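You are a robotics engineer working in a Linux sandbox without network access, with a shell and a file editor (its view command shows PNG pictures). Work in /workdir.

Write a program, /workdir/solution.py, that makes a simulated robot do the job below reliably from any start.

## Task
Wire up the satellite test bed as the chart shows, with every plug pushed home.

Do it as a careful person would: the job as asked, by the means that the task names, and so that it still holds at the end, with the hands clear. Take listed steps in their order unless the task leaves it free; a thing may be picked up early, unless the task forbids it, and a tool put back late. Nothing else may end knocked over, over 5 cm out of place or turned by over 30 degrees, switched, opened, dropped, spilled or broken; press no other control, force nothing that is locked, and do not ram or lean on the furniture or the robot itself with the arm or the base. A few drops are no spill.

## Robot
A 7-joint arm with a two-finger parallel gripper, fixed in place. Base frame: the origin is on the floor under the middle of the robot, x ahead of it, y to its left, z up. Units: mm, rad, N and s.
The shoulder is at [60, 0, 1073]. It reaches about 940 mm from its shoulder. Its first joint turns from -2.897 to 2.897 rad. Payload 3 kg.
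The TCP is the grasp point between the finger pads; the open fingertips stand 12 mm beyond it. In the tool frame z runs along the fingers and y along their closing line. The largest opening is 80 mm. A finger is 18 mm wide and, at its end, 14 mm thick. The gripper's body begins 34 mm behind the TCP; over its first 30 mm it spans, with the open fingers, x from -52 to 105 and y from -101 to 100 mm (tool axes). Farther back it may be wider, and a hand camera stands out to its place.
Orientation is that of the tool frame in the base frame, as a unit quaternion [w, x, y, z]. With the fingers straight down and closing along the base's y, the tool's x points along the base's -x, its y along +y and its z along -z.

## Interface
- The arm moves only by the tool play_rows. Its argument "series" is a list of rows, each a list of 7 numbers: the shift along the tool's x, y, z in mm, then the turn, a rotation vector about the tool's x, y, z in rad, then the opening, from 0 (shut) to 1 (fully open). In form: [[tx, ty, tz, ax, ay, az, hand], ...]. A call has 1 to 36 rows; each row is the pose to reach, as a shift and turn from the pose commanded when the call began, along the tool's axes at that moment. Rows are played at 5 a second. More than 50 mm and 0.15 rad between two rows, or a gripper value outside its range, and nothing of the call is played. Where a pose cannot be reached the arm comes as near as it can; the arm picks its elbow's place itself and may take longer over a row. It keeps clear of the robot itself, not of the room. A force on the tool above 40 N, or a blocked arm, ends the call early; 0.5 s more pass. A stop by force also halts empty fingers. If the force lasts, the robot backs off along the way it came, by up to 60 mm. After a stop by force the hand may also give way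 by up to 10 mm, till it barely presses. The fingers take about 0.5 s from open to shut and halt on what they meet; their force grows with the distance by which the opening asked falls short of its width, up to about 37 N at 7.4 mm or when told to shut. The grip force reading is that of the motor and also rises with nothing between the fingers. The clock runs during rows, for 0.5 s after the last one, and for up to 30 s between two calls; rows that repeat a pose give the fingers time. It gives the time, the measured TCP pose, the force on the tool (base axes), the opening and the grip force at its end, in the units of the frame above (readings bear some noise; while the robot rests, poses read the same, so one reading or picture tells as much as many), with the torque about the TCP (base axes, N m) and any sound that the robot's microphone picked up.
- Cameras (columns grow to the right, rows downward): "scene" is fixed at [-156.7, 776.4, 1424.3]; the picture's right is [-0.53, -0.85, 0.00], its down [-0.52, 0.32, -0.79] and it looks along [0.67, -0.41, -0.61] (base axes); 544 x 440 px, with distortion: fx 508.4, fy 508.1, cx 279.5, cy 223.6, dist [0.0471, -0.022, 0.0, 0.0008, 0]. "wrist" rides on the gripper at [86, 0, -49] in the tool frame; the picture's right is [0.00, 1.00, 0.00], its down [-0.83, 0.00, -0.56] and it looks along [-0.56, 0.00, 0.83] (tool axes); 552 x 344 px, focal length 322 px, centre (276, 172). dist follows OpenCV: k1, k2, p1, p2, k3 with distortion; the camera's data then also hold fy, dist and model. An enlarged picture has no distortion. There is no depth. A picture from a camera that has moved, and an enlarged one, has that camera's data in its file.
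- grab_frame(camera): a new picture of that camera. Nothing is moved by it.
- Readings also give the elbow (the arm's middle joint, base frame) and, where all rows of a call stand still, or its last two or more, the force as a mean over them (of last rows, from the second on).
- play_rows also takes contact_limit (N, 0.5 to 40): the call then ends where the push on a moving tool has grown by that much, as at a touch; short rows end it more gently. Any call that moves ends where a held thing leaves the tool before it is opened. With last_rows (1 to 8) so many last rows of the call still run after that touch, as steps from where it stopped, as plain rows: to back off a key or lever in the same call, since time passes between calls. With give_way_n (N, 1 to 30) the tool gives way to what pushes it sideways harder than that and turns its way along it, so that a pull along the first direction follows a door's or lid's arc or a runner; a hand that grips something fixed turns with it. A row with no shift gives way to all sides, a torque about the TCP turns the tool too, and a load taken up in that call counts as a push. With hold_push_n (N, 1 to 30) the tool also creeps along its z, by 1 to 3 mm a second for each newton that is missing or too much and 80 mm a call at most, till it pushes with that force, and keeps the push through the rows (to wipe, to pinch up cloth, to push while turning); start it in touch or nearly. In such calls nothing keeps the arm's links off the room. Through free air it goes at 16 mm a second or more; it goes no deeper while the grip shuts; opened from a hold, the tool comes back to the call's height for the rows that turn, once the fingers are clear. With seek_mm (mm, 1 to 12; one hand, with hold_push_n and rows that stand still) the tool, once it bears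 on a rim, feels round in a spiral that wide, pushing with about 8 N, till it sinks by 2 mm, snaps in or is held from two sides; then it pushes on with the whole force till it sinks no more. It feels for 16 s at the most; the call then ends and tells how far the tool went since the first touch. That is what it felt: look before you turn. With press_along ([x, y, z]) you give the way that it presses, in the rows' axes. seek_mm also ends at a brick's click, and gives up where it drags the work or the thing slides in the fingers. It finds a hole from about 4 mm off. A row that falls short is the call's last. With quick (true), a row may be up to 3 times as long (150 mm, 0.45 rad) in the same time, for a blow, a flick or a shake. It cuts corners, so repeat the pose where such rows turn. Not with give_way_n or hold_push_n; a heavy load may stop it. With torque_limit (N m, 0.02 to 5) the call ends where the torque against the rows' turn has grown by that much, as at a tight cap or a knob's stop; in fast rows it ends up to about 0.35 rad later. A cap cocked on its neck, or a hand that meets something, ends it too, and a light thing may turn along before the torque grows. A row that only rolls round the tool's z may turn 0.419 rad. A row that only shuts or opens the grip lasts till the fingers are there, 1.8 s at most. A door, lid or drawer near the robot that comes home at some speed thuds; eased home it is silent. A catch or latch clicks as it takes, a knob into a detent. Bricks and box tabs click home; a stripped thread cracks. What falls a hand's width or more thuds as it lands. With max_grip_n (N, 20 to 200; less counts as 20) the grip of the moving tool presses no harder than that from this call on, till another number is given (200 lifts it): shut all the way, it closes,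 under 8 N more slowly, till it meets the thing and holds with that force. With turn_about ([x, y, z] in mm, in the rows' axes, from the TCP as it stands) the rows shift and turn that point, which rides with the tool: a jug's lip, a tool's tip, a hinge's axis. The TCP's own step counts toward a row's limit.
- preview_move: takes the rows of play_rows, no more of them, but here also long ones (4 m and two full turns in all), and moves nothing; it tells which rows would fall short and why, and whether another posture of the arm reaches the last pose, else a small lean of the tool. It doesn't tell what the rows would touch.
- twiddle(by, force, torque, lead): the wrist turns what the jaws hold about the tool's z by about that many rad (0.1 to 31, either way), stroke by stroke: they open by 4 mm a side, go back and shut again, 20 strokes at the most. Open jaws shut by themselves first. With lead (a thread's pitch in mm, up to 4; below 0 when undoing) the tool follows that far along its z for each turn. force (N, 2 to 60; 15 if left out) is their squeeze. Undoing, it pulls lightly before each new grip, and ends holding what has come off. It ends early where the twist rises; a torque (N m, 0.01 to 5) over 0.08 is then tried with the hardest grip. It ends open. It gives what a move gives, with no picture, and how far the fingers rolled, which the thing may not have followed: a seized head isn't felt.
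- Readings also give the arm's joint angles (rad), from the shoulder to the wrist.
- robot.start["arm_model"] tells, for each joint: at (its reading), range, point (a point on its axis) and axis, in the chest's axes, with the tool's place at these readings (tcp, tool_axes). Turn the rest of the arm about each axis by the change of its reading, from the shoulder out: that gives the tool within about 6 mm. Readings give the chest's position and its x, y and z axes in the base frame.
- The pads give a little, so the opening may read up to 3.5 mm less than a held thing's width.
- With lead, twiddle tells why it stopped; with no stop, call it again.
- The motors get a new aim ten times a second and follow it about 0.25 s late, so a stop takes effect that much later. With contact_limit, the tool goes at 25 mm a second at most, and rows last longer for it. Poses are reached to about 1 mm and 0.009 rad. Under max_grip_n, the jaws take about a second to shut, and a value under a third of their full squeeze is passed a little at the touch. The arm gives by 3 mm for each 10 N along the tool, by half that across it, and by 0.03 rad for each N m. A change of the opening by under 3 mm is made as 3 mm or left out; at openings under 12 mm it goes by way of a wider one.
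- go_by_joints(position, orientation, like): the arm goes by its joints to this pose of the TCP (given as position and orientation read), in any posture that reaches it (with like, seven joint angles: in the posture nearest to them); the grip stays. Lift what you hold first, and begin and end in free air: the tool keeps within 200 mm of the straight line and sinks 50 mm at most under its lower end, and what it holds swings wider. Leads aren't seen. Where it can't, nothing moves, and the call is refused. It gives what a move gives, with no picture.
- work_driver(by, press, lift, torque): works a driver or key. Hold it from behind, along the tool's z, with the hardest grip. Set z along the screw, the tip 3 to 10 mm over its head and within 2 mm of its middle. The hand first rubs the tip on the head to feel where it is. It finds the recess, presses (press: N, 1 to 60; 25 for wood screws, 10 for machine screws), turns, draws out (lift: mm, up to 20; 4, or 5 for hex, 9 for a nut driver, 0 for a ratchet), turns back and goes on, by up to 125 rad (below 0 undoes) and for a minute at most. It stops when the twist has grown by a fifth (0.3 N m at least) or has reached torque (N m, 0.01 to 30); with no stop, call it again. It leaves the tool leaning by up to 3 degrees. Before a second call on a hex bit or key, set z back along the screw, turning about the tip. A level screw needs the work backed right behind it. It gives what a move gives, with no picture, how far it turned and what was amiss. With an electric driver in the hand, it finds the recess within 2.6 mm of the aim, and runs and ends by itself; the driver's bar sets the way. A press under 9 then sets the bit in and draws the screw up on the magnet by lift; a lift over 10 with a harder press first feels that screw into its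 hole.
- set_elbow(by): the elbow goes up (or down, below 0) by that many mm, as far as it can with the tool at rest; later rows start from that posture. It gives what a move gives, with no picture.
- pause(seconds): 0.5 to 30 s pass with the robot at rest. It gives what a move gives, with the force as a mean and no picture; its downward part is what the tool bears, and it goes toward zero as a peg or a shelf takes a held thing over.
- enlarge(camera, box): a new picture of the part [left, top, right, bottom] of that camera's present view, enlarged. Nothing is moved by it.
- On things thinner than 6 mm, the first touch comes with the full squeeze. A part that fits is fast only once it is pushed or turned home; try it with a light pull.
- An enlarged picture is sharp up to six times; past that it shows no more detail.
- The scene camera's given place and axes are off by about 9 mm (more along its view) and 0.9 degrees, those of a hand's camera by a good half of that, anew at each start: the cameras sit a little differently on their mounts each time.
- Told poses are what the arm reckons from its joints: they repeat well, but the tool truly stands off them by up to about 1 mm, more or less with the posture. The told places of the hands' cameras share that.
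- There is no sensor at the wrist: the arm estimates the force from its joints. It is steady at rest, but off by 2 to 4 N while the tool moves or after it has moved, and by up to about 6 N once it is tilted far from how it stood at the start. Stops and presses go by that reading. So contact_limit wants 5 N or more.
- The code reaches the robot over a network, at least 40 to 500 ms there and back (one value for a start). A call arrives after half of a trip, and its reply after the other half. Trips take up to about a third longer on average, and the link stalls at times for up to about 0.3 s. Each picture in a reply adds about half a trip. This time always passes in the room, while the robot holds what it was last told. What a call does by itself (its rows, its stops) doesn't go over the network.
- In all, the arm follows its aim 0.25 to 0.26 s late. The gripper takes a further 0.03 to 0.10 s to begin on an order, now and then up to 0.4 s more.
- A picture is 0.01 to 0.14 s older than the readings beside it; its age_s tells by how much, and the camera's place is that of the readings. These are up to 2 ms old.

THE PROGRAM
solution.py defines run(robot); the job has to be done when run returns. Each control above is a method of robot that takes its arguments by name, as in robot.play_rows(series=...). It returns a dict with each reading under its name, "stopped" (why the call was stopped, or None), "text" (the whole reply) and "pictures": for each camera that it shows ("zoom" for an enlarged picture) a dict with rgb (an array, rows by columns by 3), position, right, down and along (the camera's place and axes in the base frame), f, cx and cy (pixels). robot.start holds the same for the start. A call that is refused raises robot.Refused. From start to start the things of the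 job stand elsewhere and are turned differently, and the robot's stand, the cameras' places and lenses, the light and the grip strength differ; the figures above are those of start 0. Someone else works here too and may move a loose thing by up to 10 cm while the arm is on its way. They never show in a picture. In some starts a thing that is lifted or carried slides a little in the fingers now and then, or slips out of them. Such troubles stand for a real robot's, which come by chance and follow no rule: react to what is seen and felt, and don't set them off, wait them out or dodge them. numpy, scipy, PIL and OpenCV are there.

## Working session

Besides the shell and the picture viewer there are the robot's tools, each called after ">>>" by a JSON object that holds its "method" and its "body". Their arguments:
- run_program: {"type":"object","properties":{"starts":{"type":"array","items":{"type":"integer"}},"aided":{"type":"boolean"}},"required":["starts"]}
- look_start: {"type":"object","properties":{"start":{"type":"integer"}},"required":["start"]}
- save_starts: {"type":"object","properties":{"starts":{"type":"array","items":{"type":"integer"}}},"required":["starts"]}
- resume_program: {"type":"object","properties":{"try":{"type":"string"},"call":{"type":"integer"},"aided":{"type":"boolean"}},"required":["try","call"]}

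Start 0 reads:
time: 0.0
position: [495.7, -92.6, 1080.6]
orientation: [0.001, 0.0, 1.0, 0.0]
ft_force: [0.0, 0.0, 0.0]
wrist_torque: [0.0, 0.0, 0.0]
finger_gap: 79.9
gripper_force: 0.1
joint angles: [-0.175, -0.316, -0.033, 2.386, -0.01, 1.07, -0.201]
elbow: [40.0, 1.1, 1399.0]
chest position: [0.1, -0.0, 1073.1]
chest axes: [[1.0, 0.0002, 0.0], [-0.0002, 1.0, 0.0], [0.0, 0.0, 1.0]]
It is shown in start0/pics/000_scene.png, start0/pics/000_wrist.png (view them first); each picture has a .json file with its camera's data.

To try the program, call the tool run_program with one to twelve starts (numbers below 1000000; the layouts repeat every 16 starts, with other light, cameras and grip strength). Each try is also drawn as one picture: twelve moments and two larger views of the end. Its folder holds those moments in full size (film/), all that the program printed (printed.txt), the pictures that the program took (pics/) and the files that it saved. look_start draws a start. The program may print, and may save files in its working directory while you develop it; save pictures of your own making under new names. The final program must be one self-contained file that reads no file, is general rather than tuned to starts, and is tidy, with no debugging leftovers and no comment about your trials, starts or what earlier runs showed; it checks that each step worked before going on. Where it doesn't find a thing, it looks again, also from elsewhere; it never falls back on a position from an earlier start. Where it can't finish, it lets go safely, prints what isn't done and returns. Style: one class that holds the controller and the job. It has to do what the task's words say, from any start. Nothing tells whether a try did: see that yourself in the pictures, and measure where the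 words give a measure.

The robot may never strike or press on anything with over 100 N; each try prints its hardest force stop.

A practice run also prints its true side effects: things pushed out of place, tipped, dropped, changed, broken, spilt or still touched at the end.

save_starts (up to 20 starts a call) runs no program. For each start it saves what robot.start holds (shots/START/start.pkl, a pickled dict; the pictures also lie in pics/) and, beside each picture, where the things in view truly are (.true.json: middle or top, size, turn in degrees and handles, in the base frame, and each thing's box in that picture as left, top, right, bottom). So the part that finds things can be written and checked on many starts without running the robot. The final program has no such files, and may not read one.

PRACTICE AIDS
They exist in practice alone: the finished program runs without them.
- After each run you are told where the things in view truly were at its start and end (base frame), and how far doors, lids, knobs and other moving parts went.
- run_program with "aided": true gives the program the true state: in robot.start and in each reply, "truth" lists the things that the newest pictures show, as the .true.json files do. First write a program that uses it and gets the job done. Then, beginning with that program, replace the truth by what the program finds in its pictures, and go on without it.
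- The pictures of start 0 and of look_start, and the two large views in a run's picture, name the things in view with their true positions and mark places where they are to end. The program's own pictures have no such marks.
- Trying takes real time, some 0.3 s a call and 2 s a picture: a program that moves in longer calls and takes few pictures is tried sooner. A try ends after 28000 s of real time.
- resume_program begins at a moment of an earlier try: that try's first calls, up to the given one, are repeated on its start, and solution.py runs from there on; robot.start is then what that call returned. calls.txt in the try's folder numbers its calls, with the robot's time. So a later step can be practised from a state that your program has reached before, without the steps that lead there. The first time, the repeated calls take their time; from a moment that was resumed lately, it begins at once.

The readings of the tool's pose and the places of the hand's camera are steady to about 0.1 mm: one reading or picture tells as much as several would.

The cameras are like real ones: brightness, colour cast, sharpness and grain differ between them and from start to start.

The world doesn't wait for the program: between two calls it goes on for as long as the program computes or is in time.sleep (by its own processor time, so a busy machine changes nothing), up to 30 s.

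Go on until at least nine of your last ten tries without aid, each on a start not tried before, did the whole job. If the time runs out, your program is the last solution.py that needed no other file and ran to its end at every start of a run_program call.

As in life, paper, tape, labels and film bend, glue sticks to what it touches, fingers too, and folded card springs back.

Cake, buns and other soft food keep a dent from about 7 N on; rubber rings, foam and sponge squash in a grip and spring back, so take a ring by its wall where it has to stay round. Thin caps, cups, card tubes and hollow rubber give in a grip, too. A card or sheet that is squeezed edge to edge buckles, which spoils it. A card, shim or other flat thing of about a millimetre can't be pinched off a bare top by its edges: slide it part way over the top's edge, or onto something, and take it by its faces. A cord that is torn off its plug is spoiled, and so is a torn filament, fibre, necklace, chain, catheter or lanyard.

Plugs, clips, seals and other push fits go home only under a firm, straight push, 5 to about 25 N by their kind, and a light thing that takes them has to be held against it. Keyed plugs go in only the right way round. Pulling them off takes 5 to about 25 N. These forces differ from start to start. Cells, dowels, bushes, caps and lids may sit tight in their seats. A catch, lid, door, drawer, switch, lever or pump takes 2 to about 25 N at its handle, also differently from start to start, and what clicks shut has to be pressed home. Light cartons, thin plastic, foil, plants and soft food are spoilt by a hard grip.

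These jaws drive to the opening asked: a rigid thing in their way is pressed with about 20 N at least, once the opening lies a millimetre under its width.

```bash
cd /workdir; ls -laR . | head -50; cat start0/pics/*.json; nproc; free -g; python3 -V
```

```text
.:
total 16
drwxr-xr-x  4 agent agent 4096 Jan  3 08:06 .
drwxr-xr-x 22 root  root  4096 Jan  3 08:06 ..
drwxr-xr-x  2 agent agent 4096 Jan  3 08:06 pics
drwxr-xr-x  3 agent agent 4096 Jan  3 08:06 start0

./pics:
total 8
drwxr-xr-x 2 agent agent 4096 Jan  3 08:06 .
drwxr-xr-x 4 agent agent 4096 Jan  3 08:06 ..

./start0:
total 12
drwxr-xr-x 3 agent agent 4096 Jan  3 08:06 .
drwxr-xr-x 4 agent agent 4096 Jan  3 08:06 ..
drwxr-xr-x 2 agent agent 4096 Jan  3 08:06 pics

./start0/pics:
total 596
drwxr-xr-x 2 agent agent   4096 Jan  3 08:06 .
drwxr-xr-x 3 agent agent   4096 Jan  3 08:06 ..
-rw-r--r-- 1 agent agent    270 Jan  1  1970 000_scene.json
-rw-r--r-- 1 agent agent 312212 Jan  1  1970 000_scene.png
-rw-r--r-- 1 agent agent    189 Jan  1  1970 000_wrist.json
-rw-r--r-- 1 agent agent 276330 Jan  1  1970 000_wrist.png
{"position": [-156.7, 776.4, 1424.3], "right": [-0.525, -0.8511, 0.0], "down": [-0.5225, 0.3223, -0.7893], "along": [0.6718, -0.4144, -0.6139], "f": 508.4, "cx": 279.5, "cy": 223.6, "fy": 508.1, "dist": [0.0471, -0.022, 0.0, 0.0008, 0], "model": "radial", "age_s": 0.05}{"position": [410.4, -92.7, 1129.1], "right": [-0.0002, 1.0, -0.0001], "down": [0.8258, 0.0002, 0.564], "along": [0.564, 0.0, -0.8258], "f": 322.2, "cx": 276.0, "cy": 172.0, "age_s": 0.033}2
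               total        used        free      shared  buff/cache   available
Mem:               3           0           3           0           0           3
Swap:              0           0           0
Python 3.13.15
```

View /workdir/start0/pics/000_scene.png

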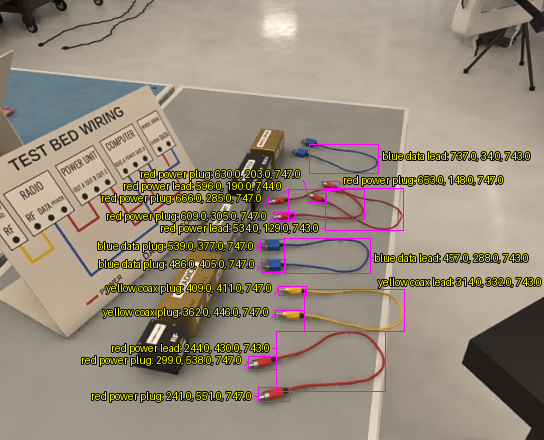

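View /workdir/start0/pics/000_wrist.png

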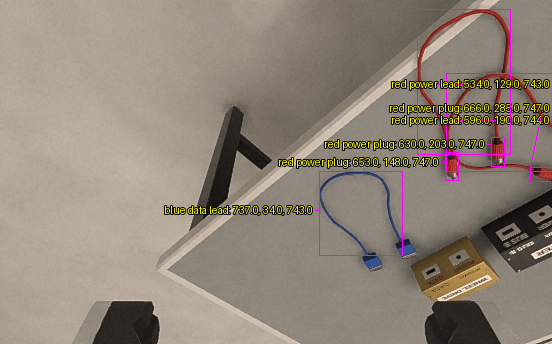

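>>> {"method": "save_starts", "body": {"starts": [0,1,2,3,4,5,6,7,8,9,10,11,12,13,14,15]}}

```text
shots/0: start.pkl, pics/000_scene.true.json, pics/000_wrist.true.json
shots/1: start.pkl, pics/000_scene.true.json, pics/000_wrist.true.json
shots/2: start.pkl, pics/000_scene.true.json, pics/000_wrist.true.json
shots/3: start.pkl, pics/000_scene.true.json, pics/000_wrist.true.json
shots/4: start.pkl, pics/000_scene.true.json, pics/000_wrist.true.json
shots/5: start.pkl, pics/000_scene.true.json, pics/000_wrist.true.json
shots/6: start.pkl, pics/000_scene.true.json, pics/000_wrist.true.json
shots/7: start.pkl, pics/000_scene.true.json, pics/000_wrist.true.json
shots/8: start.pkl, pics/000_scene.true.json, pics/000_wrist.true.json
shots/9: start.pkl, pics/000_scene.true.json, pics/000_wrist.true.json
shots/10: start.pkl, pics/000_scene.true.json, pics/000_wrist.true.json
shots/11: start.pkl, pics/000_scene.true.json, pics/000_wrist.true.json
shots/12: start.pkl, pics/000_scene.true.json, pics/000_wrist.true.json
shots/13: start.pkl, pics/000_scene.true.json, pics/000_wrist.true.json
shots/14: start.pkl, pics/000_scene.true.json, pics/000_wrist.true.json
shots/15: start.pkl, pics/000_scene.true.json, pics/000_wrist.true.json
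```

>>> {"method": "look_start", "body": {"start": 1}}

```text
time: 0.0
position: [373.7, 343.0, 1022.1]
orientation: [0.0, 0.0, 1.0, 0.0]
ft_force: [0.0, 0.0, 0.0]
wrist_torque: [0.0, 0.0, 0.0]
finger_gap: 79.9
gripper_force: 0.0
joint angles: [0.819, -0.187, 0.01, 2.416, 0.002, 0.913, 0.827]
elbow: [74.9, 17.1, 1399.0]
chest position: [-0.0, 0.0, 1073.0]
chest axes: [[1.0, 0.0, 0.0], [0.0, 1.0, 0.0], [0.0, 0.0, 1.0]]
pictures: runs/002_start1/pics/000_scene.png, runs/002_start1/pics/000_wrist.png
```

```bash
cd /workdir; ls -R shots/0 runs; cat shots/0/pics/000_scene.true.json; echo; cat shots/0/pics/000_wrist.true.json; python3 -c "
import pickle
d=pickle.load(open('shots/0/start.pkl','rb'))
for k,v in d.items():
    if k!='pictures': print(k,v)
for k,v in d['pictures'].items():
    print(k,{a:(b if a!='rgb' else b.shape) for a,b in v.items()})
"; pip list 2>/dev/null; fc-list | head
```

```text
runs:
002_start1

runs/002_start1:
pics

runs/002_start1/pics:
000_scene.json
000_scene.png
000_wrist.json
000_wrist.png

shots/0:
pics
start.pkl

shots/0/pics:
000_scene.json
000_scene.png
000_scene.true.json
000_wrist.json
000_wrist.png
000_wrist.true.json
{"time_s": 0.0, "things": [{"name": "yellow coax lead", "centre": [314.0, 332.0, 743.0], "corners": [[300.0, 261.0, 742.0], [395.0, 391.0, 747.0], [347.0, 427.0, 747.0], [250.0, 293.0, 742.0]], "top_z": 747.0, "box": [304, 289, 404, 331]}, {"name": "yellow coax plug", "centre": [362.0, 446.0, 747.0], "size": [14.0, 14.0, 52.0], "yaw": -37.0, "tilt": 90, "foot_top_z": [740.0, 754.0], "box": [275, 310, 304, 319]}, {"name": "yellow coax plug", "centre": [409.0, 411.0, 747.0], "size": [14.0, 14.0, 52.0], "yaw": -37.0, "tilt": 90, "foot_top_z": [740.0, 754.0], "box": [278, 286, 306, 295]}, {"name": "red power lead", "centre":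 [244.0, 430.0, 743.0], "corners": [[263.0, 361.0, 742.0], [294.0, 516.0, 747.0], [236.0, 530.0, 747.0], [194.0, 377.0, 742.0]], "top_z": 747.0, "box": [276, 331, 385, 391]}, {"name": "red power plug", "centre": [241.0, 551.0, 747.0], "size": [14.0, 14.0, 48.0], "yaw": -13.0, "tilt": 90, "foot_top_z": [740.0, 754.0], "box": [258, 387, 289, 401]}, {"name": "red power plug", "centre": [299.0, 538.0, 747.0], "size": [14.0, 14.0, 48.0], "yaw": -13.0, "tilt": 90, "foot_top_z": [740.0, 754.0], "box": [248, 356, 276, 369]}, {"name": "red power lead", "centre": [596.0, 190.0, 744.0], "corners": [[598.0, 128.0, 742.0], [659.0, 265.0, 747.0], [602.0, 284.0, 747.0], [526.0, 160.0, 746.0]], "top_z": 747.0, "box": [288, 189, 364, 219]}, {"name": "red power plug", "centre": [609.0, 305.0, 747.0], "size": [14.0, 14.0, 48.0], "yaw": -19.0, "tilt": 90, "foot_top_z": [740.0, 754.0], "box": [273, 212, 294, 220]}, {"name": "red power plug", "centre": [666.0, 285.0, 747.0], "size": [14.0, 14.0, 48.0], "yaw": -19.0, "tilt": 90, "foot_top_z": [740.0, 754.0], "box": [268, 197, 288, 205]}, {"name": "red power lead", "centre": [534.0, 129.0, 743.0], "corners": [[633.0, 139.0, 747.0], [610.0, 194.0, 747.0], [462.0, 137.0, 742.0], [490.0, 72.0, 742.0]], "top_z": 747.0, "box": [325, 188, 403, 230]}, {"name": "red power plug", "centre": [630.0, 203.0, 747.0], "size": [14.0, 14.0, 48.0], "yaw": -67.0, "tilt": 90, "foot_top_z": [740.0, 754.0], "box": [307, 193, 326, 202]}, {"name": "red power plug", "centre": [653.0, 148.0, 747.0], "size": [14.0, 14.0, 48.0], "yaw": -67.0, "tilt": 90, "foot_top_z": [740.0, 754.0], "box": [321, 181, 339, 190]}, {"name": "blue data lead", "centre": [457.0, 288.0, 743.0], "corners": [[454.0, 213.0, 742.0], [529.0, 358.0, 747.0], [476.0, 386.0, 747.0], [396.0, 259.0, 742.0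]], "top_z": 747.0, "box": [284, 238, 370, 273]}, {"name": "blue data plug", "centre": [486.0, 405.0, 747.0], "size": [24.0, 14.0, 47.0], "yaw": -28.0, "tilt": 90, "foot_top_z": [740.0, 754.0], "box": [261, 259, 285, 272]}, {"name": "blue data plug", "centre": [539.0, 377.0, 747.0], "size": [24.0, 14.0, 47.0], "yaw": -28.0, "tilt": 90, "foot_top_z": [740.0, 754.0], "box": [260, 239, 284, 251]}, {"name": "blue data lead", "centre": [737.0, 34.0, 743.0], "corners": [[834.0, 60.0, 747.0], [801.0, 111.0, 747.0], [669.0, 38.0, 742.0], [698.0, -30.0, 742.0]], "top_z": 747.0, "box": [309, 144, 378, 173]}]}
{"time_s": 0.0, "things": [{"name": "yellow coax lead", "centre": [314.0, 332.0, 743.0], "corners": [[300.0, 261.0, 742.0], [395.0, 391.0, 747.0], [347.0, 427.0, 747.0], [250.0, 293.0, 742.0]], "top_z": 747.0}, {"name": "yellow coax plug", "centre": [362.0, 446.0, 747.0], "size": [14.0, 14.0, 52.0], "yaw": -37.0, "tilt": 90, "foot_top_z": [740.0, 754.0]}, {"name": "yellow coax plug", "centre": [409.0, 411.0, 747.0], "size": [14.0, 14.0, 52.0], "yaw": -37.0, "tilt": 90, "foot_top_z": [740.0, 754.0]}, {"name": "red power lead", "centre": [244.0, 430.0, 743.0], "corners": [[263.0, 361.0, 742.0], [294.0, 516.0, 747.0], [236.0, 530.0, 747.0], [194.0, 377.0, 742.0]], "top_z": 747.0}, {"name": "red power plug", "centre": [241.0, 551.0, 747.0], "size": [14.0, 14.0, 48.0], "yaw": -13.0, "tilt": 90, "foot_top_z": [740.0, 754.0]}, {"name": "red power plug", "centre": [299.0, 538.0, 747.0], "size": [14.0, 14.0, 48.0], "yaw": -13.0, "tilt": 90, "foot_top_z": [740.0, 754.0]}, {"name": "red power lead", "centre": [596.0, 190.0, 744.0], "corners": [[598.0, 128.0, 742.0], [659.0, 265.0, 747.0], [602.0, 284.0, 747.0], [526.0, 160.0, 746.0]], "top_z": 747.0, "box": [446, 73, 552, 171]}, {"name":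 "red power plug", "centre": [609.0, 305.0, 747.0], "size": [14.0, 14.0, 48.0], "yaw": -19.0, "tilt": 90, "foot_top_z": [740.0, 754.0]}, {"name": "red power plug", "centre": [666.0, 285.0, 747.0], "size": [14.0, 14.0, 48.0], "yaw": -19.0, "tilt": 90, "foot_top_z": [740.0, 754.0], "box": [530, 167, 552, 181]}, {"name": "red power lead", "centre": [534.0, 129.0, 743.0], "corners": [[633.0, 139.0, 747.0], [610.0, 194.0, 747.0], [462.0, 137.0, 742.0], [490.0, 72.0, 742.0]], "top_z": 747.0, "box": [417, 9, 510, 154]}, {"name": "red power plug", "centre": [630.0, 203.0, 747.0], "size": [14.0, 14.0, 48.0], "yaw": -67.0, "tilt": 90, "foot_top_z": [740.0, 754.0], "box": [491, 137, 504, 166]}, {"name": "red power plug", "centre": [653.0, 148.0, 747.0], "size": [14.0, 14.0, 48.0], "yaw": -67.0, "tilt": 90, "foot_top_z": [740.0, 754.0], "box": [445, 152, 458, 180]}, {"name": "blue data lead", "centre": [457.0, 288.0, 743.0], "corners": [[454.0, 213.0, 742.0], [529.0, 358.0, 747.0], [476.0, 386.0, 747.0], [396.0, 259.0, 742.0]], "top_z": 747.0}, {"name": "blue data plug", "centre": [486.0, 405.0, 747.0], "size": [24.0, 14.0, 47.0], "yaw": -28.0, "tilt": 90, "foot_top_z": [740.0, 754.0]}, {"name": "blue data plug", "centre": [539.0, 377.0, 747.0], "size": [24.0, 14.0, 47.0], "yaw": -28.0, "tilt": 90, "foot_top_z": [740.0, 754.0]}, {"name": "blue data lead", "centre": [737.0, 34.0, 743.0], "corners": [[834.0, 60.0, 747.0], [801.0, 111.0, 747.0], [669.0, 38.0, 742.0], [698.0, -30.0, 742.0]], "top_z": 747.0, "box": [319, 171, 402, 255]}]}stopped None
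text time: 0.0
position: [495.7, -92.6, 1080.6]
orientation: [0.001, 0.0, 1.0, 0.0]
ft_force: [0.0, 0.0, 0.0]
wrist_torque: [0.0, 0.0, 0.0]
finger_gap: 79.9
gripper_force: 0.1
joint angles: [-0.175, -0.316, -0.033, 2.386, -0.01, 1.07, -0.201]
elbow: [40.0, 1.1, 1399.0]
chest position: [0.1, -0.0, 1073.1]
chest axes: [[1.0, 0.0002, 0.0], [-0.0002, 1.0, 0.0], [0.0, 0.0, 1.0]]
time 0.0
position [495.7, -92.6, 1080.6]
orientation [0.001, 0.0, 1.0, 0.0]
ft_force [0.0, 0.0, 0.0]
wrist_torque [0.0, 0.0, 0.0]
finger_gap 79.9
gripper_force 0.1
joint angles [-0.175, -0.316, -0.033, 2.386, -0.01, 1.07, -0.201]
elbow [40.0, 1.1, 1399.0]
chest position [0.1, -0.0, 1073.1]
chest axes [[1.0, 0.0002, 0.0], [-0.0002, 1.0, 0.0], [0.0, 0.0, 1.0]]
arm_model {'at': [-0.17488, -0.31521, -0.03281, 2.38569, -0.01134, 1.06901, -0.20071], 'range': [[-2.86234, 2.86234], [-1.72788, 1.72788], [-2.86234, 2.86234], [0.10472, 3.03687], [-2.86234, 2.86234], [-0.57596, 3.12414], [-3.64774, 2.07694]], 'point': [[60.0, 0.0, 0.0], [60.0, 0.0, 0.0], [-36.5, 17.0, 300.4], [40.2, 0.7, 326.0], [409.1, -75.2, 214.4], [409.1, -75.2, 214.4], [495.5, -92.7, 107.6]], 'axis': [[0.0, 0.0, 1.0], [0.174, 0.9847, 0.0], [-0.3053, 0.0539, 0.9507], [0.2046, 0.9788, 0.0102], [0.8601, -0.1748, -0.4792], [0.1993, 0.9799, 0.0002], [0.002, -0.0002, -1.0]], 'slides': [False, False, False, False, False, False, False], 'tcp': [495.7, -92.7, 7.6], 'tool_axes': [[-1.0, 0.0, -0.002], [0.0, 1.0, -0.0002], [0.002, -0.0002, -1.0]]}
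scene {'position': array([-156.7,  776.4, 1424.3]), 'right': array([-0.525 , -0.8511,  0.    ]), 'down': array([-0.5225,  0.3223, -0.7893]), 'along': array([ 0.6718, -0.4144, -0.6139]), 'f': 508.4, 'cx': 279.5, 'cy': 223.6, 'fy': 508.1, 'dist': array([ 0.0471, -0.022 ,  0.    ,  0.0008,  0.    ]), 'model': 'radial', 'age_s': 0.05, 'rgb': (440, 544, 3)}
wrist {'position': array([ 410.4,  -92.7, 1129.1]), 'right': array([-2.e-04,  1.e+00, -1.e-04]), 'down': array([8.258e-01, 2.000e-04, 5.640e-01]), 'along': array([ 0.564 ,  0.    , -0.8258]), 'f': 322.2, 'cx': 276.0, 'cy': 172.0, 'age_s': 0.033, 'rgb': (344, 552, 3)}bash: fc-list: command not found
```

```bash
cd /workdir; mkdir -p v; python3 -c "
import pickle, numpy as np, cv2
for cam in ['scene','wrist']:
  for g in range(4):
    ims=[pickle.load(open(f'shots/{i}/start.pkl','rb'))['pictures'][cam]['rgb'] for i in range(4*g,4*g+4)]
    ims=[cv2.resize(np.array(i,dtype=np.uint8),None,fx=1.7,fy=1.7,interpolation=cv2.INTER_CUBIC) for i in ims]
    print([i.shape for i in ims])
    H=max(i.shape[0] for i in ims);W=max(i.shape[1] for i in ims)
    ims=[np.pad(i,((0,H-i.shape[0]),(0,W-i.shape[1]),(0,0))) for i in ims]
    m=np.vstack([np.hstack(ims[:2]),np.hstack(ims[2:])])
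    cv2.imwrite(f'v/{cam}{g}.png',m[:,:,::-1])
"
```

```text
[(748, 925, 3), (748, 925, 3), (748, 925, 3), (748, 925, 3)]
[(748, 925, 3), (748, 925, 3), (748, 925, 3), (748, 925, 3)]
[(748, 925, 3), (748, 925, 3), (748, 925, 3), (748, 925, 3)]
[(748, 925, 3), (748, 925, 3), (748, 925, 3), (748, 925, 3)]
[(585, 938, 3), (585, 938, 3), (585, 938, 3), (585, 938, 3)]
[(585, 938, 3), (585, 938, 3), (585, 938, 3), (585, 938, 3)]
[(585, 938, 3), (585, 938, 3), (585, 938, 3), (585, 938, 3)]
[(585, 938, 3), (585, 938, 3), (585, 938, 3), (585, 938, 3)]
```

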